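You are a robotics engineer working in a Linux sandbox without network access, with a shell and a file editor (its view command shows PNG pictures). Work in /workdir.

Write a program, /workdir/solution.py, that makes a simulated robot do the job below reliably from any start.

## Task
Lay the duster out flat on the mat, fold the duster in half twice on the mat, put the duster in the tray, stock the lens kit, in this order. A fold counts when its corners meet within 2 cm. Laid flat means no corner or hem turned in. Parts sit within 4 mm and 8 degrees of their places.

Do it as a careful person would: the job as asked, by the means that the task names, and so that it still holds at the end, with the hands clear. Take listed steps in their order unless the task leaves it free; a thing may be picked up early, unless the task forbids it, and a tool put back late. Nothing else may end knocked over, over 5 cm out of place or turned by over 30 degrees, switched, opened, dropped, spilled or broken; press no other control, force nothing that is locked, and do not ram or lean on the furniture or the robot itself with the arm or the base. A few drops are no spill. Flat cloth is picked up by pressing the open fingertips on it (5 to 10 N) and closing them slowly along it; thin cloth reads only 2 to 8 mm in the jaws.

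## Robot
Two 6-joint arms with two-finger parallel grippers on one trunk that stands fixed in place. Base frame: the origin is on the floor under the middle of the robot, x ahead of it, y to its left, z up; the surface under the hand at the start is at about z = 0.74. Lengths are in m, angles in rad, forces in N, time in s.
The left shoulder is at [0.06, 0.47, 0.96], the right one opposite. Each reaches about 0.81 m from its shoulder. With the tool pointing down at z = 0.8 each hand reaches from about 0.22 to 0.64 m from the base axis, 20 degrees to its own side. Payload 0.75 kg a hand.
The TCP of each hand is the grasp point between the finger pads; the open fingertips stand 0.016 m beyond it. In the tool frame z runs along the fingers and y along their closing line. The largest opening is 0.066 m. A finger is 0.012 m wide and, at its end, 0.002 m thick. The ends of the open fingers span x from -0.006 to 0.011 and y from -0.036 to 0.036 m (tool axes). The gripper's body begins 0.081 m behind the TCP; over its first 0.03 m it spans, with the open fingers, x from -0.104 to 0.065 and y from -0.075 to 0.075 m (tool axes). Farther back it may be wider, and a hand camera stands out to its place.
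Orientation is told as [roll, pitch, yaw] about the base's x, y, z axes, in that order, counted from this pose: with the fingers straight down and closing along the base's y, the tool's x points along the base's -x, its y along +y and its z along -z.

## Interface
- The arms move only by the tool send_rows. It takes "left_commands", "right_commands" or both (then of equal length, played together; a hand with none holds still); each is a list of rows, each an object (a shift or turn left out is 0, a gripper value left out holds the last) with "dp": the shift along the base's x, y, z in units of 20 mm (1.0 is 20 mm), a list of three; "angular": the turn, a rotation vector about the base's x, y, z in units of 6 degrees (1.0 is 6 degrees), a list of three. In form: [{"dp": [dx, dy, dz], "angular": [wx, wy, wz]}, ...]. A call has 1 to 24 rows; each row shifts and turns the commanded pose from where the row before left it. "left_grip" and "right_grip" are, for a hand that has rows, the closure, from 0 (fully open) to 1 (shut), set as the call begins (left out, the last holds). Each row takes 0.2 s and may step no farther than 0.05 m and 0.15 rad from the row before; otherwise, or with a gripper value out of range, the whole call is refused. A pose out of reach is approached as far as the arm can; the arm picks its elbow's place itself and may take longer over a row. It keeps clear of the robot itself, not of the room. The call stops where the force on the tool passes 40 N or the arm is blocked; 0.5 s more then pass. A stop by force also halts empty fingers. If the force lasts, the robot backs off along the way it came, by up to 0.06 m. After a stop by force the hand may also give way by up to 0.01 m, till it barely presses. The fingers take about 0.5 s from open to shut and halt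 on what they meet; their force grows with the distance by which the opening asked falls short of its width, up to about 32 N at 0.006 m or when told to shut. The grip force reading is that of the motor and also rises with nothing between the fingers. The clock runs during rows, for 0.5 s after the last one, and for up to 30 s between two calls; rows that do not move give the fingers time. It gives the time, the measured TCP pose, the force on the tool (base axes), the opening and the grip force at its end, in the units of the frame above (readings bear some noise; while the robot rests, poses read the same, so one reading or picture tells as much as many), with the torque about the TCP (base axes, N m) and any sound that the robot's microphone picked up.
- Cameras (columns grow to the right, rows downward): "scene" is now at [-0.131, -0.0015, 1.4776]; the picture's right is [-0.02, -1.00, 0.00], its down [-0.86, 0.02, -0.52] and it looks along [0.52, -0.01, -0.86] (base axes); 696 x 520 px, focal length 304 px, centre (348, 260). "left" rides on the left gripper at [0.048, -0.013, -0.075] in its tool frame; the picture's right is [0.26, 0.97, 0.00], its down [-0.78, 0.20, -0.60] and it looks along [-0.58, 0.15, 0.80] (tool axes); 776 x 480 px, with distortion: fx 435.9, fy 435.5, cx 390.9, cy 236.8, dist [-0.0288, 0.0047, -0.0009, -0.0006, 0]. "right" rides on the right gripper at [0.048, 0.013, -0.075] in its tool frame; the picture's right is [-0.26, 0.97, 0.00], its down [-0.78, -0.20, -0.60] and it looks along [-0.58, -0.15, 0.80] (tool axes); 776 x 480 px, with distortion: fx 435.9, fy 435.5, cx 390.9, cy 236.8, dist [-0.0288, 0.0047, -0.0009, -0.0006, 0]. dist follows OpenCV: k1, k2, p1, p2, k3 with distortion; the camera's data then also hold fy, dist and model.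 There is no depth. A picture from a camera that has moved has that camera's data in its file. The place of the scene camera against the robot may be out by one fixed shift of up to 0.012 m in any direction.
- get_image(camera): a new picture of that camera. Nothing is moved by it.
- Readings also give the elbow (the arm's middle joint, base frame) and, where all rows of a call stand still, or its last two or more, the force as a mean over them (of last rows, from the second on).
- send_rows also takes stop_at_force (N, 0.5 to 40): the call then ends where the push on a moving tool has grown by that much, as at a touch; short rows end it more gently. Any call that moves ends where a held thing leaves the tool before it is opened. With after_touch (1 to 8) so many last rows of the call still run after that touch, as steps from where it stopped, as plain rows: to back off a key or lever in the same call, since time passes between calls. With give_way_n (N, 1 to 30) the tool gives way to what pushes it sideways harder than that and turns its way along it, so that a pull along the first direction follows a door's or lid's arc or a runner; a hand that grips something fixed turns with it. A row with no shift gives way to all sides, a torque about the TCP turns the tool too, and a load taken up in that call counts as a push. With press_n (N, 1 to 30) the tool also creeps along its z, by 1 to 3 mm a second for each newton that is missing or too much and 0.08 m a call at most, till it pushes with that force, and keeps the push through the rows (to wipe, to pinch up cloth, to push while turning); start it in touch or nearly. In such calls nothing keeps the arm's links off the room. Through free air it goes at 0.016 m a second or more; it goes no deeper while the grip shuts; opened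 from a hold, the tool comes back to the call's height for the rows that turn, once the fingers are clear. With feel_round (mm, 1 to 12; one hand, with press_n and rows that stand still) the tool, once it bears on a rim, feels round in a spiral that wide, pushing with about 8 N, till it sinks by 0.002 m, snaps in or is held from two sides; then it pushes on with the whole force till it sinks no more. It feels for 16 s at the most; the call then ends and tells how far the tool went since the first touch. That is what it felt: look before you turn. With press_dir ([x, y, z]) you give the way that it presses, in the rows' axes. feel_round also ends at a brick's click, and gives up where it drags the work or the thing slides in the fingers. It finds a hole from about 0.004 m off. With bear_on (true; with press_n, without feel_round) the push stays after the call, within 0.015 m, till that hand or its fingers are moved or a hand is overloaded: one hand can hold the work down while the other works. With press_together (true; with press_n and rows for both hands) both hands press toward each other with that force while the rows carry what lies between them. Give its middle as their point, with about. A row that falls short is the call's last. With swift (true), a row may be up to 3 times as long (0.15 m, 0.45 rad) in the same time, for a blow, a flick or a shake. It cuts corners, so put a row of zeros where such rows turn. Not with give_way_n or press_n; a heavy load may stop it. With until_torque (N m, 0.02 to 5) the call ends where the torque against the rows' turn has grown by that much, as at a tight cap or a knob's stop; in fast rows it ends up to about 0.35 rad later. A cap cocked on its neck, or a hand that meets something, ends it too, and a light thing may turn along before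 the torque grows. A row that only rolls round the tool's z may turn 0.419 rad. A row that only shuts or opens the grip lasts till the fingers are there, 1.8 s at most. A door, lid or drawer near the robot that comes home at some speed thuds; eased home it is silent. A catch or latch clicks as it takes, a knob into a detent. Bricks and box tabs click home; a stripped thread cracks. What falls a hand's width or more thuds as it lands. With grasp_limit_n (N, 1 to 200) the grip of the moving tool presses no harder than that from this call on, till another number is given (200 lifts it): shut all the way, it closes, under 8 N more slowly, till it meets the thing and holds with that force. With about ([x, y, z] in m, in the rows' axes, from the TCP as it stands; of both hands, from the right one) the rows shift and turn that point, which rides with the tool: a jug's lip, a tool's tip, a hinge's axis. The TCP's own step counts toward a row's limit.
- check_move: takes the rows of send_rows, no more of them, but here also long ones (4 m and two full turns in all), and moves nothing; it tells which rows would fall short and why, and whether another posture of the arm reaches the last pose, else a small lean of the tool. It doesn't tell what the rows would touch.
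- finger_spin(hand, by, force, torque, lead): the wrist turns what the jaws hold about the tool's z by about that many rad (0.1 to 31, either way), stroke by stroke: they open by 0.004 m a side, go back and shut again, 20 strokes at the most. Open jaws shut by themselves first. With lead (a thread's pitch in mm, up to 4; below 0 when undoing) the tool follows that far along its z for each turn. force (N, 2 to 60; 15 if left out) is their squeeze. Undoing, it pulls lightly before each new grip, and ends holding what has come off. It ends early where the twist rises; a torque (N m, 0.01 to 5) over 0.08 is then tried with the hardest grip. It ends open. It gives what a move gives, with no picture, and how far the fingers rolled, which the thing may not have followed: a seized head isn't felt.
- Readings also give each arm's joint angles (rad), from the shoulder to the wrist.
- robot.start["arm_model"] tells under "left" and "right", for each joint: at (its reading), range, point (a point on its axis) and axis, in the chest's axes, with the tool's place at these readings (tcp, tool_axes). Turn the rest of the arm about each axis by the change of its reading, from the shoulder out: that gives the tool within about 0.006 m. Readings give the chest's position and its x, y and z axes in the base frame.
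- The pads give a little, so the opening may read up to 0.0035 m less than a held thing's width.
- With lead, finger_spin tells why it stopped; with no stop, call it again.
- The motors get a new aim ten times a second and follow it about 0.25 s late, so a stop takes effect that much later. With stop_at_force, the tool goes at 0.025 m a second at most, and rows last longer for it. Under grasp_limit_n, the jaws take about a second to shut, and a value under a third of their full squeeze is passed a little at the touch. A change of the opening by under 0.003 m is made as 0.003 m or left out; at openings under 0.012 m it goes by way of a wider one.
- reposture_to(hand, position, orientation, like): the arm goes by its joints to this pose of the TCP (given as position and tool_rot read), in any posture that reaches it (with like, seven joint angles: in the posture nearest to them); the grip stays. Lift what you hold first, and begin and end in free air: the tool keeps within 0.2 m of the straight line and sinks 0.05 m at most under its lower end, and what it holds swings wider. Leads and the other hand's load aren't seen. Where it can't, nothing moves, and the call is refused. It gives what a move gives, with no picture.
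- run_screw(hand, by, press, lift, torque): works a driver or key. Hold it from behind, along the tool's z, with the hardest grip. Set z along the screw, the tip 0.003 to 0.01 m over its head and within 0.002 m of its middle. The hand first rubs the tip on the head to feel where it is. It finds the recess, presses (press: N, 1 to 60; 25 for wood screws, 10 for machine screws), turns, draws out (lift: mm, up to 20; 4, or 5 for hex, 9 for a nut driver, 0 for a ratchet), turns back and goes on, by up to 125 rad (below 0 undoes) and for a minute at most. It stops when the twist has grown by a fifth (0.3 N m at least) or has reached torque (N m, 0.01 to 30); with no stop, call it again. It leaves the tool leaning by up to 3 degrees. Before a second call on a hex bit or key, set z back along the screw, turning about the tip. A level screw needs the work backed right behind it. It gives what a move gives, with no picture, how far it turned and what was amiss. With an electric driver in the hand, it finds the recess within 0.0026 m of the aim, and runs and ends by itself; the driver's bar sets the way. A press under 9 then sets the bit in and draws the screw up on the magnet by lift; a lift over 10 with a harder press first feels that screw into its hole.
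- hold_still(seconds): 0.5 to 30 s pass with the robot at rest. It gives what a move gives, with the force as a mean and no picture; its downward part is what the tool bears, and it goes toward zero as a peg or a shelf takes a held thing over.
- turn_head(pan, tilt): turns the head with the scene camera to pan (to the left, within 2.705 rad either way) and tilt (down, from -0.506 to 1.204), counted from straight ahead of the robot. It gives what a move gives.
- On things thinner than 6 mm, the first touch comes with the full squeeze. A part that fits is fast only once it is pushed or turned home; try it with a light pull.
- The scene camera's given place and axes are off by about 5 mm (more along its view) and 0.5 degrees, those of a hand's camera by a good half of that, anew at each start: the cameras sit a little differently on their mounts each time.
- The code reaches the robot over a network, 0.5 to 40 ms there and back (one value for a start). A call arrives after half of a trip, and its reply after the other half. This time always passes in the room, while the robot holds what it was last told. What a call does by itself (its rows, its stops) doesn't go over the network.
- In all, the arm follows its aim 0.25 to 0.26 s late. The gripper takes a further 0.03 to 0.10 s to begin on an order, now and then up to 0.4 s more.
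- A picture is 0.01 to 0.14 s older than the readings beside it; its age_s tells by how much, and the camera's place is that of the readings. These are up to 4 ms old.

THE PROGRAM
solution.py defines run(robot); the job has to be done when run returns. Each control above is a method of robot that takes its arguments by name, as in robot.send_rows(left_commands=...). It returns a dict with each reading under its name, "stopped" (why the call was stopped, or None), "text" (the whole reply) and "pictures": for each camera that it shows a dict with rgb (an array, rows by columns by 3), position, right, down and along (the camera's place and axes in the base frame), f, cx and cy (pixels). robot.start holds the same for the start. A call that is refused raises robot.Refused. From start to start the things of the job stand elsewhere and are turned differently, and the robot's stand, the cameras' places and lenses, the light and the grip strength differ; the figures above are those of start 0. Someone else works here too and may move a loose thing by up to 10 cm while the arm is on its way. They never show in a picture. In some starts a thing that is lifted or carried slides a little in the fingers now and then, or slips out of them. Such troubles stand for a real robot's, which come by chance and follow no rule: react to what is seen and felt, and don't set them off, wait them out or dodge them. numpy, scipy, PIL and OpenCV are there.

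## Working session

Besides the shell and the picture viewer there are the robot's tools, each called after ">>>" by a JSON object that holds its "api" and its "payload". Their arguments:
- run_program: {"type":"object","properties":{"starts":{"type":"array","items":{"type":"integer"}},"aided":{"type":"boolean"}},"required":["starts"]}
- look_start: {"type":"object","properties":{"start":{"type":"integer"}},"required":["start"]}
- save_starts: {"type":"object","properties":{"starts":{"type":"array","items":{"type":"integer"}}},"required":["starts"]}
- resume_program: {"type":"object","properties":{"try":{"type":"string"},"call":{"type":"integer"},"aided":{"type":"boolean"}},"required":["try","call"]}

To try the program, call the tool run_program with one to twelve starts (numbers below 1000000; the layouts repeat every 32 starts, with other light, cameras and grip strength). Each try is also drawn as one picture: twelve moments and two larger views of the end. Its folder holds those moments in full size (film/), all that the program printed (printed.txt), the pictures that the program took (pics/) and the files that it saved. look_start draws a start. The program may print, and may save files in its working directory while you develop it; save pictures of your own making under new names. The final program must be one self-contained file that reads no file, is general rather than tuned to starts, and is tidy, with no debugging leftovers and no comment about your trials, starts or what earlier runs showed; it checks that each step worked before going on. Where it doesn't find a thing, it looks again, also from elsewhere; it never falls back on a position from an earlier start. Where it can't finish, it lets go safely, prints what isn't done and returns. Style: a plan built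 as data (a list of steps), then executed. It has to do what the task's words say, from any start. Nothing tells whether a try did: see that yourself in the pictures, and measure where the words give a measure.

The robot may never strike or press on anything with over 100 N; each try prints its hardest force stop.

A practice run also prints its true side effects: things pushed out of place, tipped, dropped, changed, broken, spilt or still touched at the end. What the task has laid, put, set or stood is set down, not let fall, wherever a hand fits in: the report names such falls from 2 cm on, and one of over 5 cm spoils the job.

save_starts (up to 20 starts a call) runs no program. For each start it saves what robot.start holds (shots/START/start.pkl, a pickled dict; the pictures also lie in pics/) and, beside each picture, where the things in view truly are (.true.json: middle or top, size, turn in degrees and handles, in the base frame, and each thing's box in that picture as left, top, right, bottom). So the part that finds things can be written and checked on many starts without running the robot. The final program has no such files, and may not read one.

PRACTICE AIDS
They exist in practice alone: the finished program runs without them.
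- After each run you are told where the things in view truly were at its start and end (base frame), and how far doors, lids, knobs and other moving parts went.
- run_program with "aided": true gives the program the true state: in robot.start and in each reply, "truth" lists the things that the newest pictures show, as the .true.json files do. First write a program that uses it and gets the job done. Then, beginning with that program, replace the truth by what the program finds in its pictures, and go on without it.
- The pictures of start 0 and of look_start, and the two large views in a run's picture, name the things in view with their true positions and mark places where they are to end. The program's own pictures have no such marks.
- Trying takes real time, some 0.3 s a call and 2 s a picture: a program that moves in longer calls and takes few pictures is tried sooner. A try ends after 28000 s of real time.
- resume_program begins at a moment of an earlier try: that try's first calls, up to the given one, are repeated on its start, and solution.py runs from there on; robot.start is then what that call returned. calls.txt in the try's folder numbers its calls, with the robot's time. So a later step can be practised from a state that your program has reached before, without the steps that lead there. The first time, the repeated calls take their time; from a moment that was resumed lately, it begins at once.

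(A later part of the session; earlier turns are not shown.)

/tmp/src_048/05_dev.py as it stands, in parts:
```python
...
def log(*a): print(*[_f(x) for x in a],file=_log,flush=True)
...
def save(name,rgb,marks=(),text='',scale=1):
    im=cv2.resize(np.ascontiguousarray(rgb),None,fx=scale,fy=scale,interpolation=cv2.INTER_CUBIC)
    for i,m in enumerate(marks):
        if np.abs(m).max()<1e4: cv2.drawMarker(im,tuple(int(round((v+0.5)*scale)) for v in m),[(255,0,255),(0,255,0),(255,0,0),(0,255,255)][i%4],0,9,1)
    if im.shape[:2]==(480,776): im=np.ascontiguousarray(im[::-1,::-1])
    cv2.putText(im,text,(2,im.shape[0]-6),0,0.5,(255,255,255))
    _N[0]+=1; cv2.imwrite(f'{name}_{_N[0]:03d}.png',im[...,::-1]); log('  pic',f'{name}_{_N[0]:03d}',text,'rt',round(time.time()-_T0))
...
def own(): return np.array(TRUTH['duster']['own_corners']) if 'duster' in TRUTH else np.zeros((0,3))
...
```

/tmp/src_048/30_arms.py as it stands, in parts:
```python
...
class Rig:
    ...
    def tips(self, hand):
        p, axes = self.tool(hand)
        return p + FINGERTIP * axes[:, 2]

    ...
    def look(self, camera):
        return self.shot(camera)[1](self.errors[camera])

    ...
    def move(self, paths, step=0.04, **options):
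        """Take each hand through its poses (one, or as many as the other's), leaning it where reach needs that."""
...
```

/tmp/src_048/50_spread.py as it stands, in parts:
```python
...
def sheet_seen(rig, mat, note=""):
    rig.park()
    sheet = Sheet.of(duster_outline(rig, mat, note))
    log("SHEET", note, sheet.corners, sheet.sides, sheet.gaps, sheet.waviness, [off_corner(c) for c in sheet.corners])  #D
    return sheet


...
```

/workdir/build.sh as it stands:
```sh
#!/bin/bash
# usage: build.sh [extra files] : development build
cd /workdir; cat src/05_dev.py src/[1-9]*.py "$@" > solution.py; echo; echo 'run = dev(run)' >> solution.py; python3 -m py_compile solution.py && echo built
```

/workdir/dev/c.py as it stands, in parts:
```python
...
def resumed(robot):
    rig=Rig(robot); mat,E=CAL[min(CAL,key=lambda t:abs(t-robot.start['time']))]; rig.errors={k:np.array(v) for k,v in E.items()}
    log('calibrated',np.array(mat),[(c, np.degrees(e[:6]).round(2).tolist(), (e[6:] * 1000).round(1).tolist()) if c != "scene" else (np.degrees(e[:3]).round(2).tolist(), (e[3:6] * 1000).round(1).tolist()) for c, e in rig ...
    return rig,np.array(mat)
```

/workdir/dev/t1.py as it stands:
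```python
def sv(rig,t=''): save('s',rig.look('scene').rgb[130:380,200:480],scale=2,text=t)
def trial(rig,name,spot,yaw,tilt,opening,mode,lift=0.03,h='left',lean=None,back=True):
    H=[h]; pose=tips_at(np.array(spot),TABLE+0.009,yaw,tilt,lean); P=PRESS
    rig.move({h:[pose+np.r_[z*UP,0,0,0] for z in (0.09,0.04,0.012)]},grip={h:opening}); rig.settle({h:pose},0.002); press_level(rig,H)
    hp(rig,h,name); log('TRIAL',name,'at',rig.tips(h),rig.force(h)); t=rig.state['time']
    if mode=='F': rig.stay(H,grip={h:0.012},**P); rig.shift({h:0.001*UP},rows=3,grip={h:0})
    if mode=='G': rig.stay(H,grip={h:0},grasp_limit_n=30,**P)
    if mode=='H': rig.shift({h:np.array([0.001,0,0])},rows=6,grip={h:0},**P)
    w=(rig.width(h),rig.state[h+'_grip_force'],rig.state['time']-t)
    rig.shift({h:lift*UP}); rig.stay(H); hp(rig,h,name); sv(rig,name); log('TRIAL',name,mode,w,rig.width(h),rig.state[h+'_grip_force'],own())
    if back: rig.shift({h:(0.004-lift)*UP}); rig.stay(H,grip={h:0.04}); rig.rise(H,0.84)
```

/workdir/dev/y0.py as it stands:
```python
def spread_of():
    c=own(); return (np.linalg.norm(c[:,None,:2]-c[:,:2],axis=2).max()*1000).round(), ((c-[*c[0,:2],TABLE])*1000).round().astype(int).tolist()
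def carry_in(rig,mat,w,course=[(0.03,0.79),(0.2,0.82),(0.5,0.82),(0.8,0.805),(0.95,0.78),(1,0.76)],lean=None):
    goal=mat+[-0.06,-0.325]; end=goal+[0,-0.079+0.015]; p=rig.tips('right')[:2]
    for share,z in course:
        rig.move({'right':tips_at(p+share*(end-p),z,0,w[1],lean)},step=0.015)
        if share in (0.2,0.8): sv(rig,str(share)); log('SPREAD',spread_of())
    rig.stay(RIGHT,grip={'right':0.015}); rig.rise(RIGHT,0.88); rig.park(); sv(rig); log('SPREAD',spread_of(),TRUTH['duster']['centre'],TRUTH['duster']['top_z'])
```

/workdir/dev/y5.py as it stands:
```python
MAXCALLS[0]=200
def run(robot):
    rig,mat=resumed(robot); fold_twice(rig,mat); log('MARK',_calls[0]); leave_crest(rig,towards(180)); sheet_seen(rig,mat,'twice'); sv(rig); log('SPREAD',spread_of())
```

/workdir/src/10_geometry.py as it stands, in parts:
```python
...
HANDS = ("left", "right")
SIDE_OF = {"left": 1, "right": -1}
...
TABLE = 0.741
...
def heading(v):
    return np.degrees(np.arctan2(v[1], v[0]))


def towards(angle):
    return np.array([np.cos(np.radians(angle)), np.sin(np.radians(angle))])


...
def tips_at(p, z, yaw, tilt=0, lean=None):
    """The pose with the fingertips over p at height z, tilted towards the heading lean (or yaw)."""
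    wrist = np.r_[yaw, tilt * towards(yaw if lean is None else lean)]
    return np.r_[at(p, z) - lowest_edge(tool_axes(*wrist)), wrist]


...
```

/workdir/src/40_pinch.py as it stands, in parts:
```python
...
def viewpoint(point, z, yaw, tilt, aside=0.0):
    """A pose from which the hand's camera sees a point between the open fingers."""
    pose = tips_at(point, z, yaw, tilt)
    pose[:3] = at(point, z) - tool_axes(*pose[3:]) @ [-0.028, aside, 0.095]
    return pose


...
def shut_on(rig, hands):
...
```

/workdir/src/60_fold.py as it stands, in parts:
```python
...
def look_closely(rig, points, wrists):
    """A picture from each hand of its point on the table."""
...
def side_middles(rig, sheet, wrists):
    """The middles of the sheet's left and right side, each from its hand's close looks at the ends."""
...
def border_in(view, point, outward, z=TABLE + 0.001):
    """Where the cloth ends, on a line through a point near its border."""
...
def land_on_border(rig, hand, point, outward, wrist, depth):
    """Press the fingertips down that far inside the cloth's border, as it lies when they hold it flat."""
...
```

```bash
cd /workdir && echo "DEPTHS=(0.0065,0.004); INSIDE=0.05; BARE=0.015; BACK=0" > /tmp/p.py; ./build.sh dev/c.py dev/t1.py dev/y0.py /tmp/p.py dev/y5.py; cat dev/c.py dev/l.sh dev/y2.py dev/y4.py dev/x6.py
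```

```text
built
CAL= {191.8: ([0.461, 0.189], {'scene': [0.00087, -0.00209, 0.00192, -0.0083, 0.0006, 0.005, 0.0, 0.0, 0.0], 'left': [0.02321, -0.00663, 0.00017, -0.04206, 0.02705, -0.03648, 0.0061, -0.0004, -0.0065], 'right': [0.00035, -0.01012, 0.01274, 0.00279, -0.00384, -0.00087, 0.0041, 0.0007, -0.001]}), 244.0: ([0.461, 0.189], {'scene': [0.00087, -0.00209, 0.00192, -0.0083, 0.0006, 0.005, 0.0, 0.0, 0.0], 'left': [0.02321, -0.00663, 0.00017, -0.04206, 0.02705, -0.03648, 0.0061, -0.0004, -0.0065], 'right': [0.00035, -0.01012, 0.01274, 0.00279, -0.00384, -0.00087, 0.0041, 0.0007, -0.001]})}
def resumed(robot):
    rig=Rig(robot); mat,E=CAL[min(CAL,key=lambda t:abs(t-robot.start['time']))]; rig.errors={k:np.array(v) for k,v in E.items()}
    log('calibrated',np.array(mat),[(c, np.degrees(e[:6]).round(2).tolist(), (e[6:] * 1000).round(1).tolist()) if c != "scene" else (np.degrees(e[:3]).round(2).tolist(), (e[3:6] * 1000).round(1).tolist()) for c, e in rig.errors.items()],'rms')
    return rig,np.array(mat)
#!/bin/bash
# l.sh RUN_START [max lines] [width] : log without picture lines, capped
grep -v '  pic' /workdir/runs/${1/_/_start}/log.txt | cut -c1-${3:-230} | head -${2:-70}
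def trail2(rig, along, end, way, run, wrists, over=8, gather=0.025):
    right, line = rig.tips("right")[:2], (rig.tips("left") - rig.tips("right"))[:2]
    width, begun = norm(line) + 0.002, heading(line)
    stations = [crest_poses(right, begun, width, 0.92, wrists)]
    stations += [crest_poses(right + share * (end - run * way - right), begun + share * (along - begun), width, 0.92, wrists) for share in np.linspace(0, 1, 7)[1:]]
    rig.move({hand: [station[hand] for station in stations] for hand in HANDS}, step=0.025)
    log("SPREAD hung", spread_of(), span(rig), width)
    course = [(1, 0.145, 0), (0.75, 0.118, 5), (0.45, 0.075, 12), (0.2, 0.035, 18), (0, 0.014, 20)]
    stations = [crest_poses(end - share * run * way, along, width, TABLE + height, wrists, -tilt * way * over / 20) for share, height, tilt in course]
    rig.move({hand: [station[hand] for station in stations] for hand in HANDS}, step=0.015)
    sv(rig,'down'); log("SPREAD down", spread_of(), span(rig))
    last=crest_poses(end, along, width-gather, TABLE + 0.010, wrists, -way * over)
    rig.move(last,step=0.01); rig.settle(last, 0.004)
    sv(rig,'gathered'); hp(rig,'right'); log("SPREAD gathered", spread_of(), span(rig))
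    rig.stay(HANDS, grip=dict.fromkeys(HANDS, 0.02))
    rig.shift({hand: at(0.02 * way, 0.01) for hand in HANDS}, step=0.01)
    rig.rise(HANDS, 0.86)
def run(robot):
    rig,mat=resumed(robot)
    trail2(rig, 90, np.array([mat[0] - 0.13, 0.016]), towards(180), 0.2, {"left": (-180, -36), "right": (0, 36)})
    sheet=sheet_seen(rig,mat,'twice'); sv(rig); log('SPREAD',spread_of(),TRUTH['duster']['top_z'])
    fl,fr,nr,nl=sheet.corners; edge=(nl+nr)/2
    pose=viewpoint(edge,TABLE,0,15); rig.move({'right':[np.r_[pose[:2],0.88,pose[3:]],pose]},grip={'right':FULL_OPENING}); save('h',rig.look('right').rgb)
RIGHT=['right']
def take_arch(rig,spot,tilt=20,opening=0.055):
    pose=tips_at(spot,TABLE+0.006,0,tilt)
    rig.move({'right':[pose+np.r_[z*UP,0,0,0] for z in (0.1,0.05,0.015)]},grip={'right':opening})
    rig.settle({'right':pose},0.002); hp(rig,'right')
    rig.stay(RIGHT,grip={'right':0},grasp_limit_n=30); rig.stay(RIGHT,rows=3); hp(rig,'right'); log('SPREAD closed',spread_of())
def run(robot):
    rig,mat=resumed(robot); log('SPREAD',spread_of())
    spot=np.array([0.332,0.068]); take_arch(rig,spot)
    goal=mat+[-0.06,-0.325]
    if MODE=='A':
        end=goal-[0.072,0]
        rig.move({'right':[tips_at(spot+[0.02,0],0.80,0,15),tips_at(spot+[0.08,0],0.93,0,5)]},step=0.02); sv(rig,'hung'); log('SPREAD',spread_of())
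        rig.move({'right':tips_at(end+[0.165,0],0.93,0,5)},step=0.02)
        for sh,z,t in [(1,0.15,5),(0.8,0.125,10),(0.45,0.08,20),(0.2,0.04,28),(0,0.012,30)]:
            rig.move({'right':tips_at(end+[0.165*sh,0],TABLE+0.003+z,0,t)},step=0.015)
            if sh in (0.8,0): sv(rig,str(sh)); log('SPREAD',spread_of())
    else:
        end=goal-[0,0.068]
        for p,z,yaw in [(spot+[0,-0.02],0.775,15),(spot+[0.03,-0.07],0.80,50),(np.array([goal[0],-0.06]),0.815,85),(np.array([goal[0],-0.13]),0.81,90),(end+[0,0.015],0.785,90),(end,0.757,90)]:
            rig.move({'right':tips_at(p,z,yaw,20)},step=0.015); sv(rig,str(z)); log('SPREAD',spread_of())
    rig.stay(RIGHT,grip={'right':0.02}); rig.rise(RIGHT,0.88); rig.park(); sv(rig); log('SPREAD',spread_of(),TRUTH['duster'])
def run(robot):
    rig=Rig(robot); mat=survey(rig); spread(rig,mat); fold_once(rig,mat); fold_twice(rig,mat); put_in_tray(rig,mat)
```

>>> {"api": "resume_program", "payload": {"try": "050_start1", "call": 173, "aided": true}}

```text
start 1: the program ran to its end; ended at 333 s after 74 calls; force stops 0; side effects: none; picture: runs/056_start1/film.png
truly, at the start (base frame, m): duster middle [0.448, 0.166, 0.763], its own corners [[0.369, 0.222, 0.741], [0.459, 0.182, 0.742], [0.532, 0.06, 0.741], [0.54, 0.192, 0.742]], 20% lying open; mat top [0.463, 0.189, 0.741], turned -90.0 degrees; tray top [0.403, -0.136, 0.744], turned -90.0 degrees; lens spray bottle middle [0.439, -0.324, 0.788], turned 95.0 degrees; lens brush middle [0.584, -0.278, 0.79], turned -62.0 degrees; air blower middle [0.647, -0.208, 0.79], turned 89.0 degrees; swab tube middle [0.651, -0.292, 0.78], turned 47.0 degrees; tray middle [0.435, -0.136, 0.752], turned -90.0 degrees
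truly, at the end (base frame, m): duster middle [0.416, 0.049, 0.753], its own corners [[0.407, 0.065, 0.741], [0.461, 0.1, 0.743], [0.462, 0.038, 0.773], [0.534, 0.051, 0.747]], 25% lying open; mat top [0.463, 0.189, 0.741], turned -90.0 degrees; tray top [0.403, -0.138, 0.744], turned -91.0 degrees; lens spray bottle middle [0.439, -0.324, 0.788], turned 95.0 degrees; lens brush middle [0.584, -0.278, 0.79], turned -62.0 degrees; air blower middle [0.647, -0.208, 0.79], turned 89.0 degrees; swab tube middle [0.651, -0.292, 0.78], turned 47.0 degrees; thumb nut middle [0.348, 0.534, 0.747], turned -90.0 degrees; thumb nut middle [0.423, 0.534, 0.747], turned -90.0 degrees; thumb nut middle [0.383, 0.599, 0.747], turned -90.0 degrees; screw terminal middle [0.323, 0.684, 0.756], turned -90.0 degrees; screw terminal middle [0.323, 0.716, 0.756], turned -90.0 degrees; supply module middle [0.473, 0.644, 0.761], turned -95.0 degrees; tray middle [0.435, -0.138, 0.752], turned -91.0 degrees; clamp bar middle [0.538, 0.539, 0.744], turned 0.0 degrees
```

```bash
cd /workdir && dev/l.sh 056_1 400 230 | grep -v '^  >' | grep -v '^  pic'; python3 dev/m.py 056_1 4 400 h,v,s
```

```text
calibrated [0.461, 0.189] [[[0.05, -0.12, 0.11], [-8.3, 0.6, 5.0]], ['left', [1.33, -0.38, 0.01, -2.41, 1.55, -2.09], [6.1, -0.4, -6.5]], ['right', [0.02, -0.58, 0.73, 0.16, -0.22, -0.05], [4.1, 0.7, -1.0]]] rms
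TOP once A=0.0501 [[[0.286, 0.159, 0.744], [0.289, 0.16, 0.746], [0.602, 0.165, 0.743], [0.601, 0.167, 0.742]], 0.51, 0.753]
SHEET once [[0.605, 0.167], [0.606, 0.012], [0.284, 0.006], [0.282, 0.163]] [0.156, 0.322, 0.156, 0.323] [0.006, 0.0, 0.01, 0.006] 0.0074 [[2, 4], [2, 153], [0, 153], [0, 5]]
CORNER [0.605, 0.167] [0.6, 0.167] [-0.7, -0.2]
CORNER [0.284, 0.006] [0.287, 0.023] [1.0, -136.1]
CORNER [0.282, 0.163] [0.287, 0.155] [0.6, -4.3]
CORNER [0.606, 0.012] [0.604, 0.022] [2.4, -142.8]
MARK 17 {'left': [0.443, 0.166], 'right': [0.446, 0.025]} 90.4271
TOUCH ['right', [-0.5, -2.8], [-0.6, 0.2, -0.0], [-4.2, -5.2, 8.0]]
SLID [-2.75, -15.819] [[0.286, 0.159, 0.745], [0.29, 0.151, 0.746], [0.595, 0.163, 0.745], [0.601, 0.167, 0.743]]
AIM left 0.7451 [12.0, 12.4]
TOUCH ['left', [-1.8, 5.5], [0.8, 0.4, -0.1], [-5.4, 3.2, 10.4]]
AIM left 0.7446 [6.5, 6.3]
TOUCH ['left', [-2.5, -0.2], [0.2, 0.5, -0.2], [-3.7, 2.9, 9.8]]
AIM left 0.7447 [6.5, 5.9]
TOUCH ['left', [2.3, -0.2], [-0.2, -0.4, 0.4], [-4.6, 3.1, 9.9]]
AIM left 0.7448 [5.5, 5.0]
TOUCH ['left', [1.8, -1.1], [-0.2, -0.2, -0.1], [-5.4, 3.4, 8.4]]
SHUT left [0.448, 0.157, 0.749] [[0.286, 0.159, 0.744], [0.291, 0.15, 0.746], [0.593, 0.163, 0.745], [0.599, 0.168, 0.743]]
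FREE [[0.286, 0.159, 0.744], [0.295, 0.147, 0.745], [0.594, 0.155, 0.744], [0.599, 0.167, 0.745]]
AIM right 0.7451 [16.0, 16.4]
TOUCH ['right', [-1.7, -12.0], [-0.5, 0.2, 0.3], [-2.3, -4.2, 7.0]]
AIM right 0.7452 [-4.2, 3.3]
TOUCH ['right', [1.3, 4.6], [-0.2, 0.2, -0.4], [-2.8, -4.1, 9.5]]
AIM right 0.7451 [4.4, 3.1]
TOUCH ['right', [-3.5, 0.3], [-0.1, -0.0, 0.1], [-3.0, -4.1, 7.9]]
AIM right 0.7451 [8.4, 3.1]
TOUCH ['right', [-0.4, -1.8], [0.2, -0.0, 0.3], [-2.6, -2.7, 7.5]]
SHUT right [0.447, 0.028, 0.75] [[0.286, 0.154, 0.744], [0.303, 0.128, 0.743], [0.572, 0.138, 0.742], [0.598, 0.161, 0.748]]
HUNG [[0.407, 0.065, 0.741], [0.471, 0.094, 0.749], [0.527, 0.044, 0.763], [0.534, 0.099, 0.747]] 0.1171 0.1304
DOWN [[0.407, 0.065, 0.741], [0.461, 0.1, 0.745], [0.461, 0.038, 0.773], [0.534, 0.052, 0.746]] 0.1186
MARK 68
TOP twice A=0.0253 [[[0.407, 0.065, 0.741], [0.461, 0.1, 0.743], [0.462, 0.038, 0.773], [0.534, 0.051, 0.747]], 0.25, 0.781]
SHEET twice [[0.543, 0.113], [0.504, -0.04], [0.318, -0.009], [0.346, 0.13]] [0.158, 0.189, 0.141, 0.198] [0.047, 0.021, 0.02, 0.013] 0.0369 [[3, 62], [2, 89], [0, 116], [0, 89]]
SPREAD [128.0, [[0, 0, 0], [54, 35, 2], [55, -27, 32], [127, -14, 6]]]
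(1600, 1408)
```

View /workdir/pics/a.png

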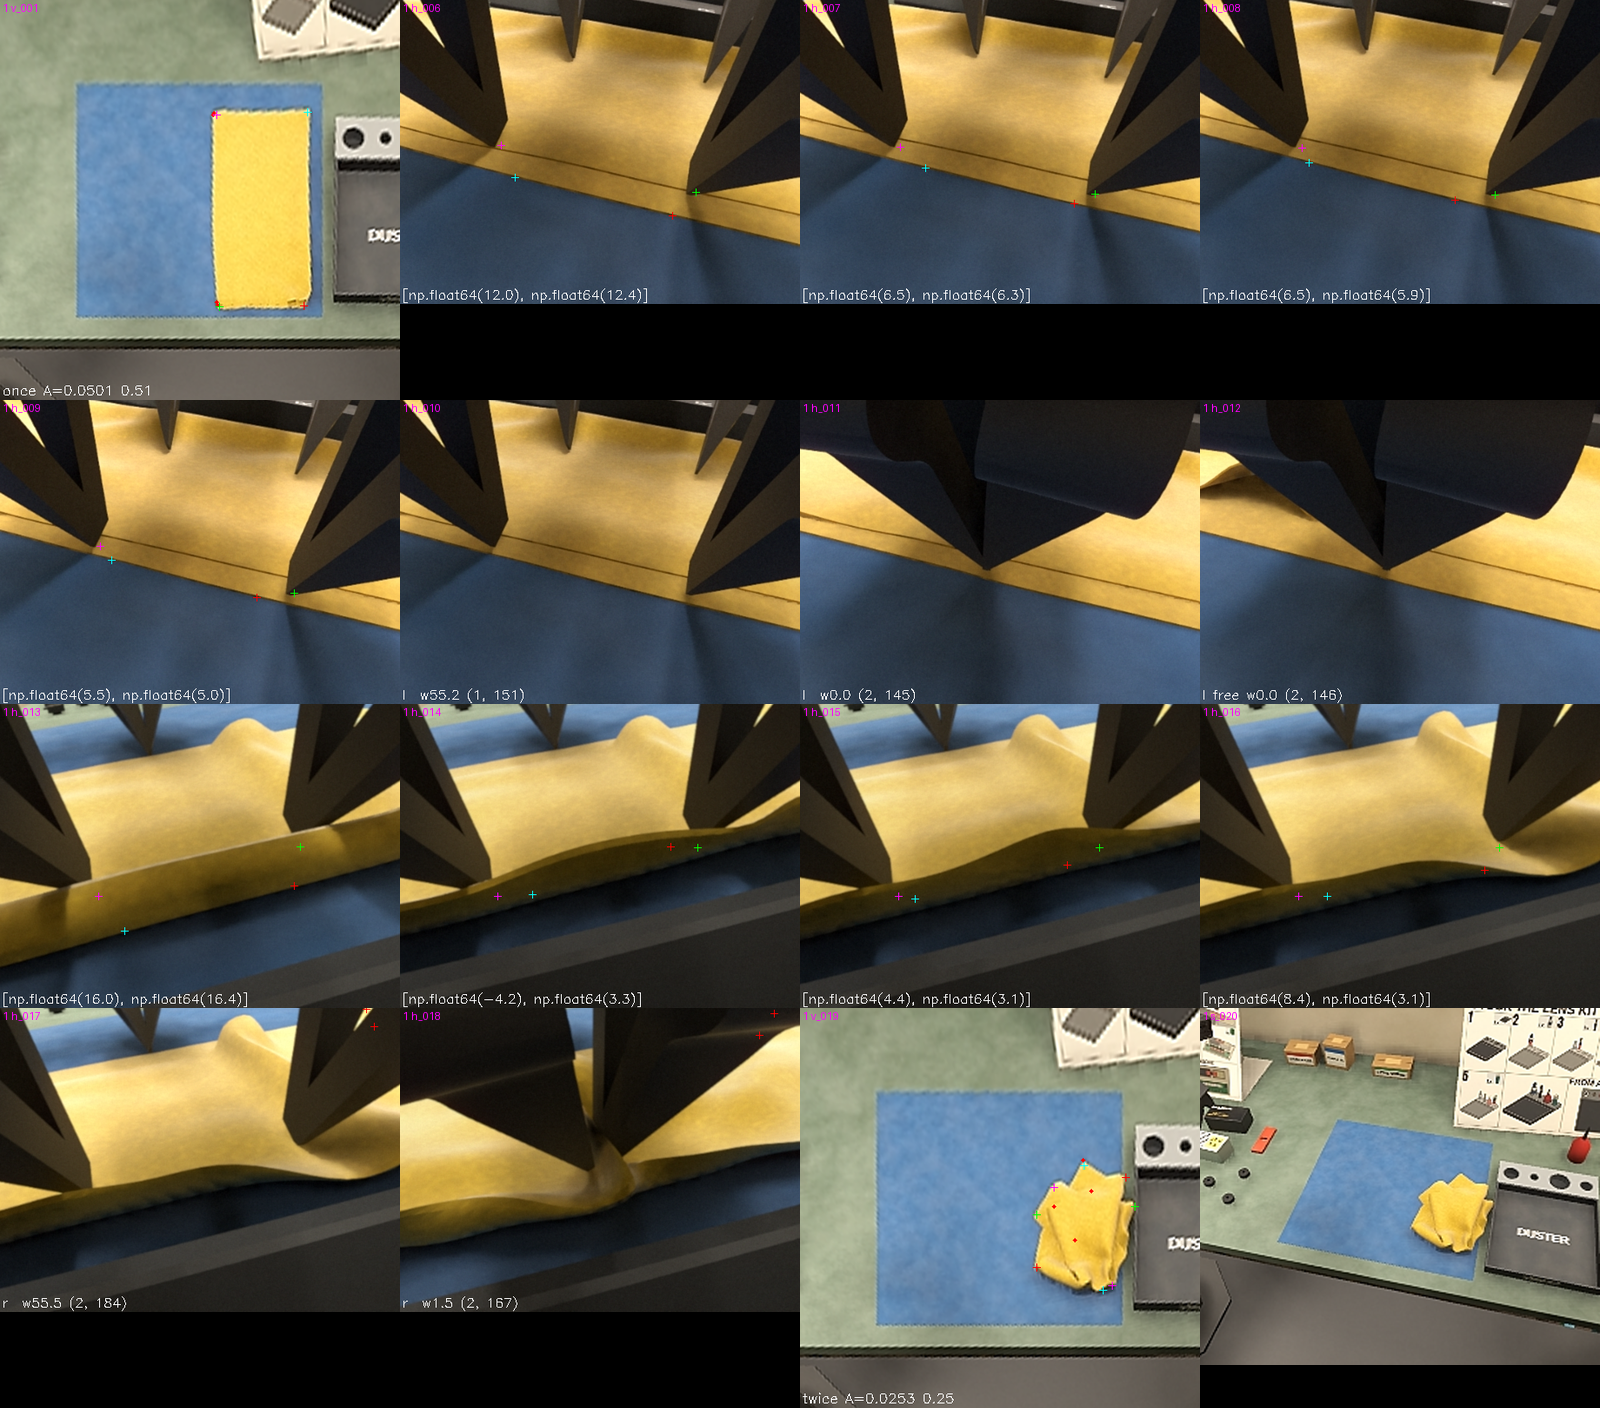

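```bash
cd /workdir && ls -tr dev | tr '\n' ' '; echo; grep -l "press_n" dev/*.py; for f in $(ls -tr dev/*.py | tail -32 | head -22); do echo "## $f"; cut -c1-260 $f | head -14; done | head -230
```

```text
e1.py e2.py mont.py lib0.py e3.py lib1.py lib2.py vis1.py e4.py grid.py job1.py e5.py e6.py e7.py lib3.py e8.py m.py x1.py x2.py xl.py x3.py x4.py cal.py x5.py x6.py grips.py t1.py slide.py l.sh x7.py k1.py k2.py y0.py y1.py y2.py y3.py y4.py y6.py c.py y5.py y7.py 
dev/e2.py
dev/e6.py
dev/e8.py
dev/lib0.py
dev/lib1.py
dev/x1.py
## dev/e4.py
PARK={'left':([0.25,0.42,1.05],-10,10),'right':([0.25,-0.33,1.05],30,10)}
class Job:
    def __init__(s,robot):
        s.b=b=Bot(robot); s.n=0
        b.move(**PARK,grip={'left':0,'right':0})
        b.last=robot.turn_head(pan=0.22,tilt=0.9)
        o=robot.get_image(camera='scene'); c=o['pictures']['scene']
        s.mat=np.array([t for t in o['truth'] if t['name']=='mat'][0]['top'])[:2]
        (cx,cy),_,_=cv2.minAreaRect(cv2.findNonZero(biggest(blue(topview(c,s.mat,0.3,0.002)))))
        s.off=np.array([149.5-cy,149.5-cx,0])*0.002
    def look(s,tag):
        c=s.b.pic('scene',tag); c['position']=c['position']-s.off
        s.v=v=topview(c,s.mat,0.3,0.0015); s.m=m=biggest(cv2.morphologyEx(yellow(v),cv2.MORPH_OPEN,np.ones((3,3))))
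        k=max(cv2.findContours(m,0,1)[0],key=len)[:,0,::-1]
## dev/grid.py
import sys,glob,os
from PIL import Image, ImageDraw
# usage: grid.py run width patterns... : one row per start
run=sys.argv[1]; w=int(sys.argv[2]); pats=sys.argv[3:]
ds=sorted(glob.glob('/workdir/runs/'+run+('*' if 'start' not in run else '')))
rows=[[f for p in pats for f in sorted(glob.glob(d+'/'+p))] for d in ds]
def load(f):
    im=Image.open(f).convert('RGB')
    if im.size==(776,480): im=im.rotate(180)
    return im.resize((w,int(im.size[1]*w/im.size[0])),Image.LANCZOS)
ims=[[load(f) for f in r] for r in rows]
h=max(i.size[1] for r in ims for i in r)
W=Image.new('RGB',(w*max(len(r) for r in rows),h*len(rows)))
for y,r in enumerate(ims):
## dev/job1.py
PARK={'left':([0.25,0.42,1.05],-10,10),'right':([0.25,-0.33,1.05],30,10)}
SIDE=0.29
def outline(m,centre,half,res):
    k=max(cv2.findContours(m,0,1)[0],key=len)[:,0,::-1]
    return centre+half-(k+0.5)*res
def vertices(K):
    ds=np.array([toward(a) for a in range(0,360,5)]); idx=np.argmax(K@ds.T,0); P=K[idx]
    n=np.array([(norm(P-p,axis=1)<0.012).sum() for p in P],float); V=[]
    while n.max()>=6:
        i=np.argmax(n); g=norm(P-P[i],axis=1)<0.012; d=unit(ds[g].sum(0))
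        j=np.argmax(K@d); V.append((j,K[j],d,g.sum()*5)); n[norm(P-P[i],axis=1)<0.025]=0
    return V
class Job:
    def __init__(s,robot):
## dev/e5.py
def run(robot):
    j=Job(robot); b=j.b
    for k in range(4):
        j.look(f'it{k}'); G=j.pair(k==0); j.mark(*[g[0] for g in G.values()])
        j.pinch(G); j.lay_away()
    j.look('end')
def run(robot,run=run):
    try: run(robot)
    except Exception:
        import traceback; log(traceback.format_exc()); print('EXC')
## dev/e6.py
def settle(b,goal,tol=0.0015,n=3):
    """goal: hand -> (p,yaw,tilt) as it should read"""
    for i in range(n):
        rows={}; worst=0
        for h,(p,yaw,tilt) in goal.items():
            e=np.asarray(p)-b.p(h); w=Rot.from_matrix(rot(yaw,tilt)@b.R(h).T)
            worst=max(worst,norm(e),0.08*w.magnitude())
            rows[h]=(e,w)
        if worst<tol: break
        a={}
        for h,(e,w) in rows.items():
            a[h+'_commands']=[{'dp':list(e/0.02),'angular':list(np.degrees(w.as_rotvec())/6)}]
            b.cp[h]=b.cp[h]+e; b.cR[h]=w.as_matrix()@b.cR[h]
        b.last=b.r.send_rows(**a)
## dev/e7.py
def rot3(yaw,tilt,roll=0): return Rot.from_euler('ZXY',[yaw,roll,-tilt],degrees=True).as_matrix()@R0
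def settle(b,goal,tol=0.0015,n=3):
    for i in range(n):
        rows={}; worst=0
        for h,(p,R) in goal.items():
            e=np.asarray(p)-b.p(h); w=Rot.from_matrix(R@b.R(h).T)
            worst=max(worst,norm(e),0.15*w.magnitude())
            rows[h]=(e,w)
        if worst<tol: break
        a={}; N=max(int(np.ceil(max(w.magnitude()/0.14,norm(e)/0.04))) for e,w in rows.values())
        for h,(e,w) in rows.items():
            a[h+'_commands']=[{'dp':list(e/0.02/N),'angular':list(np.degrees(w.as_rotvec())/6/N)}]*N
            b.cp[h]=b.cp[h]+e; b.cR[h]=w.as_matrix()@b.cR[h]
        b.last=b.r.send_rows(**a)
## dev/lib3.py
def rot3(yaw,tilt,roll=0): return Rot.from_euler('ZXY',[yaw,roll,-tilt],degrees=True).as_matrix()@R0
def settle(b,goal,tol=0.0015,n=3):
    for i in range(n):
        rows={}; worst=0
        for h,(p,R) in goal.items():
            e=np.asarray(p)-b.p(h); w=Rot.from_matrix(R@b.R(h).T)
            worst=max(worst,norm(e),0.15*w.magnitude())
            rows[h]=(e,w)
        if worst<tol: break
        a={}; N=max(int(np.ceil(max(w.magnitude()/0.14,norm(e)/0.04))) for e,w in rows.values())
        for h,(e,w) in rows.items():
            a[h+'_commands']=[{'dp':list(e/0.02/N),'angular':list(np.degrees(w.as_rotvec())/6/N)}]*N
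            b.cp[h]=b.cp[h]+e; b.cR[h]=w.as_matrix()@b.cR[h]
        b.last=b.r.send_rows(**a)
## dev/e8.py
def corner(b,h,p,d,name):
    c=b.pic(h); v=topview(c,p,0.06,0.0005); m=cv2.morphologyEx(yellow(v),cv2.MORPH_OPEN,np.ones((5,5)))
    P=p+0.06-(np.argwhere(m)+0.5)*0.0005; P=P[norm(P-p,axis=1)<0.055]
    q=P[np.argmax(P@d)]
    cv2.drawMarker(v,tuple(int(x) for x in ((p+0.06-q)/0.0005)[::-1]),(255,0,255),0,10,2)
    cv2.imwrite(name,cv2.resize(v[...,::-1],None,fx=2,fy=2)); return q
def st(b,h,tag): L=b.last; log('  ',tag,L['time'],b.p(h),L[h+'_contact_force'],'w',L[h+'_width'],L[h+'_grip_force'],L['stopped'])
def run(robot):
    b=Bot(robot); h='left'; q=np.array([0.273,0.204]); d=toward(135); yaw=-90; tilt=0
    P=dict(press_n=6,press_dir=[0,0,-1])
    for n,(roll,op) in enumerate([(0,0.035),(3,0.035),(-3,0.035),(3,0.055),(-3,0.055),(0,0.025)]):
        log('=== test',n,roll,op)
        R=rot3(yaw,tilt,roll); tcp=lambda p,z: at(p,z)-0.016*R[:,2]
        b.move(**{h:[(at(b.cp[h],max(b.cp[h][2],0.80)),),(tcp(q+[0.01,0],0.775),yaw,tilt)]},grip={h:0})
## dev/m.py
import sys,glob,os,re
from PIL import Image, ImageDraw
# m.py run cols width prefixes [first last] : montage in shooting order; cols=0 gives one row per start
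run,cols,w,pre=sys.argv[1],int(sys.argv[2]),int(sys.argv[3]),sys.argv[4].split(',')
lo,hi=(int(sys.argv[5]),int(sys.argv[6])) if len(sys.argv)>5 else (0,999)
ds=[d for r in run.split(',') for d in sorted(glob.glob('/workdir/runs/'+(r+'_*' if '_' not in r else r.replace('_','_start'))),key=lambda d:int(d.split('start')[1]))]
num=lambda f:int(f[-7:-4])
rows=[sorted([f for p in pre for f in glob.glob(f'{d}/{p}_[0-9][0-9][0-9].png') if lo<=num(f)<=hi],key=num) for d in ds]
if cols: rows=[r[i:i+cols] for r in rows for i in range(0,len(r),cols)]
rows=[r for r in rows if r]
def load(f):
    im=Image.open(f).convert('RGB'); im=im.resize((w,int(im.size[1]*w/im.size[0])),Image.LANCZOS)
    ImageDraw.Draw(im).text((3,2),f.split('start')[1].replace('/',' ')[:-4],fill=(255,0,255)); return im
ims=[[load(f) for f in r] for r in rows]; hs=[max(i.size[1] for i in r) for r in ims]
## dev/x1.py
def run(robot):
    rig=Rig(robot); mat=survey(rig); rig.park()
    P=dict(press_n=7,press_dir=[0,0,-1])
    def roll(h): return np.degrees(np.arcsin(rig.tool(h)[1][2,1]))
    def rock(h,to,yaw,rows=4):
        rig.send({h:[(np.zeros(3),at(towards(yaw),0)*np.radians(to-roll(h))/2)]*2+[(np.zeros(3),np.zeros(3))]*rows},**P)
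        log('rock',round(roll(h),2),round((rig.tips(h)[2]-0.741)*1000,2),'tq',np.array(rig.state[h+'_wrist_torque'])@at(towards(yaw),0))
        return roll(h),rig.tips(h)[2]
    def level(h,yaw):
        (r1,z1),(r2,z2)=rock(h,-4,yaw,8),rock(h,4,yaw)
        r=(r1+r2)/2+np.degrees((z1-z2)/0.068)
        log('LEVEL',h,r,((z1+z2)/2-0.034*np.radians(r2-r1)/2-0.741)*1000)
        rock(h,r,yaw,2); rock(h,r,yaw,2)
    for h,p,yaw,tilt,seq in [('right',(0.325,0.075),60,15,[0]),('right',(0.42,0.075),55,35,[0]),('left',(0.47,0.15),-30,30,[0])]:
## dev/x2.py
def top(rig,mat,tag=''):
    v=rig.look('scene'); m=v.from_above(mat,0.27,0.0015); t=TRUTH.get('duster')
    A=largest(duster_mask(m.rgb)).sum()*0.0015**2
    log('TOP',tag,t and (t['own_corners'],t['lies_open'],t['top_z']),A)
    save('v',m.rgb,[m.pixels(v.on_plane(v.project(p))) for p in t['own_corners']] if t else [],f"{tag} {t and t['lies_open']} A={A:.4f}")
def both(x,z,w,yr,yaw=80,tilt=8):
    return {'left':tips_at((x,yr+w),z,-yaw,tilt),'right':tips_at((x,yr),z,yaw,tilt)}
def path(rig,*ws,**kw):
    P=[both(*w) for w in ws]; rig.move({h:[p[h] for p in P] for h in HANDS},**kw)
def run(robot):
    rig=Rig(robot); mat=survey(rig); rig.park(); top(rig,mat)
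    ok=pinch(rig,{'left':Hold(np.array([0.273,0.204]),towards(135),90),'right':Hold(np.array([0.267,-0.057]),towards(-135),90)})
    log('pinched',ok); w=span(rig); yr=mat[1]-0.15; xn=mat[0]-0.19
    path(rig,(0.33,0.92,w,yr),(0.42,1.09,w-0.01,yr))
## dev/xl.py
def top(rig,mat,tag=''):
    v=rig.look('scene'); m=v.from_above(mat,0.27,0.0015); t=TRUTH.get('duster')
    A=largest(duster_mask(m.rgb)).sum()*0.0015**2
    log('TOP',tag,t and (t['own_corners'],t['lies_open'],t['top_z']),A)
    save('v',m.rgb,[m.pixels(v.on_plane(v.project(p))) for p in t['own_corners']] if t else [],f"{tag} {t and t['lies_open']} A={A:.4f}")
def own(): return np.array(TRUTH['duster']['own_corners'])
def near_own(p): c=own(); return c[np.argmin(norm(c[:,:2]-p[:2],axis=1))]
def hp(rig,h,text=''):
    v=rig.look(h); c=near_own(rig.tips(h)); p,a=rig.tool(h); w=rig.width(h)/2
    im=v.rgb.copy(); rel=a.T@(c-rig.tips(h))*1000
    for m,col in [(v.project(c),(255,0,0))]+[(v.project(p+a@[0.0025,s*w,FINGERTIP]),(0,255,0)) for s in (-1,1)]:
        cv2.drawMarker(im,tuple(int(x) for x in np.clip(m,-999,999)),col,0,9,1)
    im=np.ascontiguousarray(im[::-1,::-1][130:480,160:620])
    save('h',im,text=f"{h[0]} {text} w{rig.width(h)*1000:.1f} rel{rel.round().astype(int).tolist()}")
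## dev/x3.py
def run(robot):
    rig=Rig(robot); mat=survey(rig); rig.park(); top(rig,mat)
    P={'left':near_own(np.array([0.56,0.24]))[:2],'right':near_own(np.array([0.56,-0.07]))[:2]}
    out={'left':towards(45),'right':towards(-45)}; W={'left':(-45,5),'right':(45,21)}; D={'left':0.014,'right':0.024}; O=0.036
    rig.move({h:[tips_at(P[h],0.86,*W[h]),tips_at(P[h]-0.01*towards(W[h][0]),0.78,*W[h])] for h in HANDS})
    T={h:find_tip(rig,h,P[h],out[h]) for h in HANDS}
    poses={h:tips_at(T[h]+out[h]*(O/2-D[h]),TABLE+0.009,*W[h]) for h in HANDS}
    rig.move({h:poses[h]+[0,0,0.012,0,0] for h in HANDS},step=0.015,grip=dict.fromkeys(HANDS,O)); rig.settle(poses,0.0015)
    press_level(rig,HANDS)
    for h in HANDS: hp(rig,h,'pressed')
    for o in (0.02,0.012,0.0):
        rig.stay(HANDS,grip=dict.fromkeys(HANDS,o),**PRESS)
        for h in HANDS: hp(rig,h)
    rig.shift({h:0.04*UP for h in HANDS})
## dev/x4.py
def run(robot):
    rig=Rig(robot); mat=survey(rig); spread(rig,mat)
## dev/cal.py
# cal.py RUN:CALL ... : prints a snippet with each try's calibration, keyed by the time at that call
import sys,re,ast,numpy as np
out={}
for a in sys.argv[1:]:
    r,c=a.split(':'); d='/workdir/runs/'+r.replace('_','_start')
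    t=[float(l.split()[1]) for l in open(d+'/calls.txt') if l.split()[0]==c][0]
    l=[l for l in open(d+'/log.txt') if l.startswith('calibrated')][0]
    mat,e=ast.literal_eval('('+l[len('calibrated'):l.index('rms')].strip().replace('] [[','], [[',1)+')')
    E={'scene':np.r_[np.radians(e[0][0]),np.array(e[0][1])/1000,0,0,0].round(5).tolist()}
    for h,j,p in e[1:]: E[h]=np.r_[np.radians(j),np.array(p)/1000].round(5).tolist()
    out[t]=(mat,E)
print('CAL=',out)
print('''def resumed(robot):
    rig=Rig(robot); mat,E=CAL[min(CAL,key=lambda t:abs(t-robot.start['time']))]; rig.errors={k:np.array(v) for k,v in E.items()}
## dev/x5.py
def run(robot):
    rig,mat=resumed(robot)
    P={h:rig.pose(h) for h in HANDS}
    rig.move({h:tips_at((0.205,rig.tips(h)[1]),0.757,80,32,180 if h=='left' else 155) for h in HANDS},step=0.012)
    duster_outline(rig,mat,'dragged')
    rig.stay(HANDS,grip=dict.fromkeys(HANDS,0.03)); rig.shift({h:np.array([0.04,0,0.08]) for h in HANDS}); rig.park()
    o=duster_outline(rig,mat,'released'); save('s',rig.look('scene').rgb[130:380,230:480],scale=2)
    x=o[:,0].max(); y=(o[:,1].max()+o[:,1].min())/2
    drag(rig,{'left':(np.array([x-0.05,y]),np.array([0.12,0]))}); rig.park()
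    o=duster_outline(rig,mat,'back'); save('s',rig.look('scene').rgb[130:380,230:480],scale=2)
## dev/x6.py
def run(robot):
    rig=Rig(robot); mat=survey(rig); spread(rig,mat); fold_once(rig,mat); fold_twice(rig,mat); put_in_tray(rig,mat)
## dev/grips.py
import sys,glob,re
for d in sorted(glob.glob(f'/workdir/runs/{sys.argv[1]}_*')):
    L=open(d+'/log.txt').read().split('\n'); out=[]
    def w(l,h):
        m=re.search(rf' {h} \[[^]]*\] \[[^]]*\] F\[[^]]*\] w([\d.]+)/([\d.]+)',l); return m and (float(m[1]),float(m[2]))
    for i,l in enumerate(L):
```

```bash
cd /workdir && cat > dev/z1.py <<'E'
MAXCALLS[0]=200
def run(robot):
    rig,mat=resumed(robot)
    sheet = sheet_seen(rig, mat, "once")
    along = heading(np.sum(sheet.corners * [[1], [-1], [-1], [1]], axis=0))
    wrists = {"left": (along - 180, 30), "right": (along, 32)}
    middles = side_middles(rig, sheet, wrists)
    views = look_closely(rig, middles, wrists)
    across=towards(along)
    spots = {hand: border_in(views[hand], middles[hand], SIDE_OF[hand] * across) for hand in HANDS}
    log("MARK", _calls[0], spots, along)
    rig.move({'left':viewpoint(spots['left']+0.04*across,TABLE+0.03,along-180,40)})
    land_on_border(rig, "right", spots["right"] - 0.008 * across, -across, wrists["right"], 0.0045)
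    shut_on(rig,['right']); log("MARK", _calls[0]); sv(rig); save('h',rig.look('left').rgb)
    p=rig.tips('right')[:2]
    for h,dy in [(0.04,0),(0.075,0),(0.10,0.0)]:
        rig.move({'right':tips_at(p+dy*across,TABLE+h,*wrists['right'])},step=0.01)
        log("MARK", _calls[0],h,own()); sv(rig,str(h)); save('h',rig.look('left').rgb,text=str(h))
E
./build.sh dev/c.py dev/t1.py dev/y0.py dev/z1.py
```

```text
built
```

>>> {"api": "resume_program", "payload": {"try": "050_start1", "call": 173, "aided": true}}

```text
start 1: the program ran to its end; ended at 290 s after 50 calls; force stops 0; side effects: lens cloth is still touched; picture: runs/057_start1/film.png
truly, at the start (base frame, m): duster middle [0.448, 0.166, 0.763], its own corners [[0.369, 0.222, 0.741], [0.459, 0.182, 0.742], [0.532, 0.06, 0.741], [0.54, 0.192, 0.742]], 20% lying open; mat top [0.463, 0.189, 0.741], turned -90.0 degrees; tray top [0.403, -0.136, 0.744], turned -90.0 degrees; lens spray bottle middle [0.439, -0.324, 0.788], turned 95.0 degrees; lens brush middle [0.584, -0.278, 0.79], turned -62.0 degrees; air blower middle [0.647, -0.208, 0.79], turned 89.0 degrees; swab tube middle [0.651, -0.292, 0.78], turned 47.0 degrees; tray middle [0.435, -0.136, 0.752], turned -90.0 degrees
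truly, at the end (base frame, m): duster middle [0.448, 0.074, 0.772], its own corners [[0.308, 0.126, 0.741], [0.323, 0.128, 0.743], [0.575, 0.136, 0.746], [0.585, 0.139, 0.745]], 35% lying open; mat top [0.463, 0.189, 0.741], turned -90.0 degrees; tray top [0.403, -0.138, 0.744], turned -91.0 degrees; lens spray bottle middle [0.439, -0.324, 0.788], turned 95.0 degrees; lens brush middle [0.584, -0.278, 0.79], turned -62.0 degrees; air blower middle [0.647, -0.208, 0.79], turned 89.0 degrees; swab tube middle [0.651, -0.292, 0.78], turned 47.0 degrees; tray middle [0.435, -0.138, 0.752], turned -91.0 degrees; thumb nut middle [0.423, 0.534, 0.747], turned -90.0 degrees; thumb nut middle [0.348, 0.534, 0.747], turned -90.0 degrees; clamp bar middle [0.538, 0.539, 0.744], turned 0.0 degrees; thumb nut middle [0.383, 0.599, 0.747], turned -90.0 degrees; supply module middle [0.473, 0.644, 0.761], turned -95.0 degrees; leaflet middle [0.804, -0.106, 0.873], turned -84.0 degrees; backup battery middle [0.573, 0.644, 0.761], turned -86.0 degrees; screw terminal middle [0.323, 0.684, 0.756], turned -90.0 degrees
```

```bash
cd /workdir && dev/l.sh 057_1 400 200 | grep -v '^  >' | tail -22; python3 dev/m.py 057_1 4 400 h,s
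```

```text
TOP once A=0.0501 [[[0.286, 0.159, 0.744], [0.289, 0.16, 0.746], [0.602, 0.165, 0.743], [0.601, 0.167, 0.742]], 0.51, 0.753]
SHEET once [[0.605, 0.167], [0.606, 0.012], [0.284, 0.006], [0.282, 0.163]] [0.156, 0.322, 0.156, 0.323] [0.006, 0.0, 0.01, 0.006] 0.0074 [[2, 4], [2, 153], [0, 153], [0, 5]]
CORNER [0.605, 0.167] [0.601, 0.166] [-0.4, -0.8]
CORNER [0.284, 0.006] [0.287, 0.023] [1.0, -136.1]
CORNER [0.282, 0.163] [0.287, 0.155] [0.6, -4.3]
CORNER [0.606, 0.012] [0.604, 0.022] [2.4, -142.8]
MARK 17 {'left': [0.444, 0.166], 'right': [0.446, 0.025]} 90.4271
AIM right 0.7453 [14.6, 15.5]
TOUCH ['right', [-1.0, -10.4], [-0.5, 0.5, -0.1], [-3.2, -5.4, 7.7]]
AIM right 0.7451 [6.5, 7.7]
TOUCH ['right', [0.0, -2.4], [-0.5, 0.3, -0.0], [-2.6, -4.6, 8.4]]
AIM right 0.7447 [-3.1, -2.1]
TOUCH ['right', [-1.3, 7.0], [0.3, -0.0, -0.1], [-2.5, -4.6, 10.1]]
AIM right 0.7452 [5.5, 7.3]
TOUCH ['right', [1.5, -2.0], [0.2, -0.1, 0.0], [-4.3, -5.5, 8.2]]
AIM right 0.7448 [3.4, 5.5]
TOUCH ['right', [-0.6, 0.1], [-0.2, -0.0, 0.0], [-4.8, -5.5, 7.2]]
SHUT right [0.446, 0.027, 0.749] [[0.286, 0.151, 0.743], [0.297, 0.15, 0.744], [0.597, 0.154, 0.744], [0.601, 0.16, 0.743]]
MARK 39
MARK 42 0.04 [[0.288, 0.151, 0.743], [0.298, 0.149, 0.744], [0.592, 0.15, 0.745], [0.599, 0.157, 0.744]]
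MARK 45 0.075 [[0.297, 0.135, 0.742], [0.31, 0.136, 0.743], [0.587, 0.146, 0.744], [0.595, 0.151, 0.743]]
MARK 48 0.1 [[0.308, 0.126, 0.741], [0.323, 0.128, 0.743], [0.575, 0.136, 0.746], [0.585, 0.139, 0.745]]
(1600, 1375)
```

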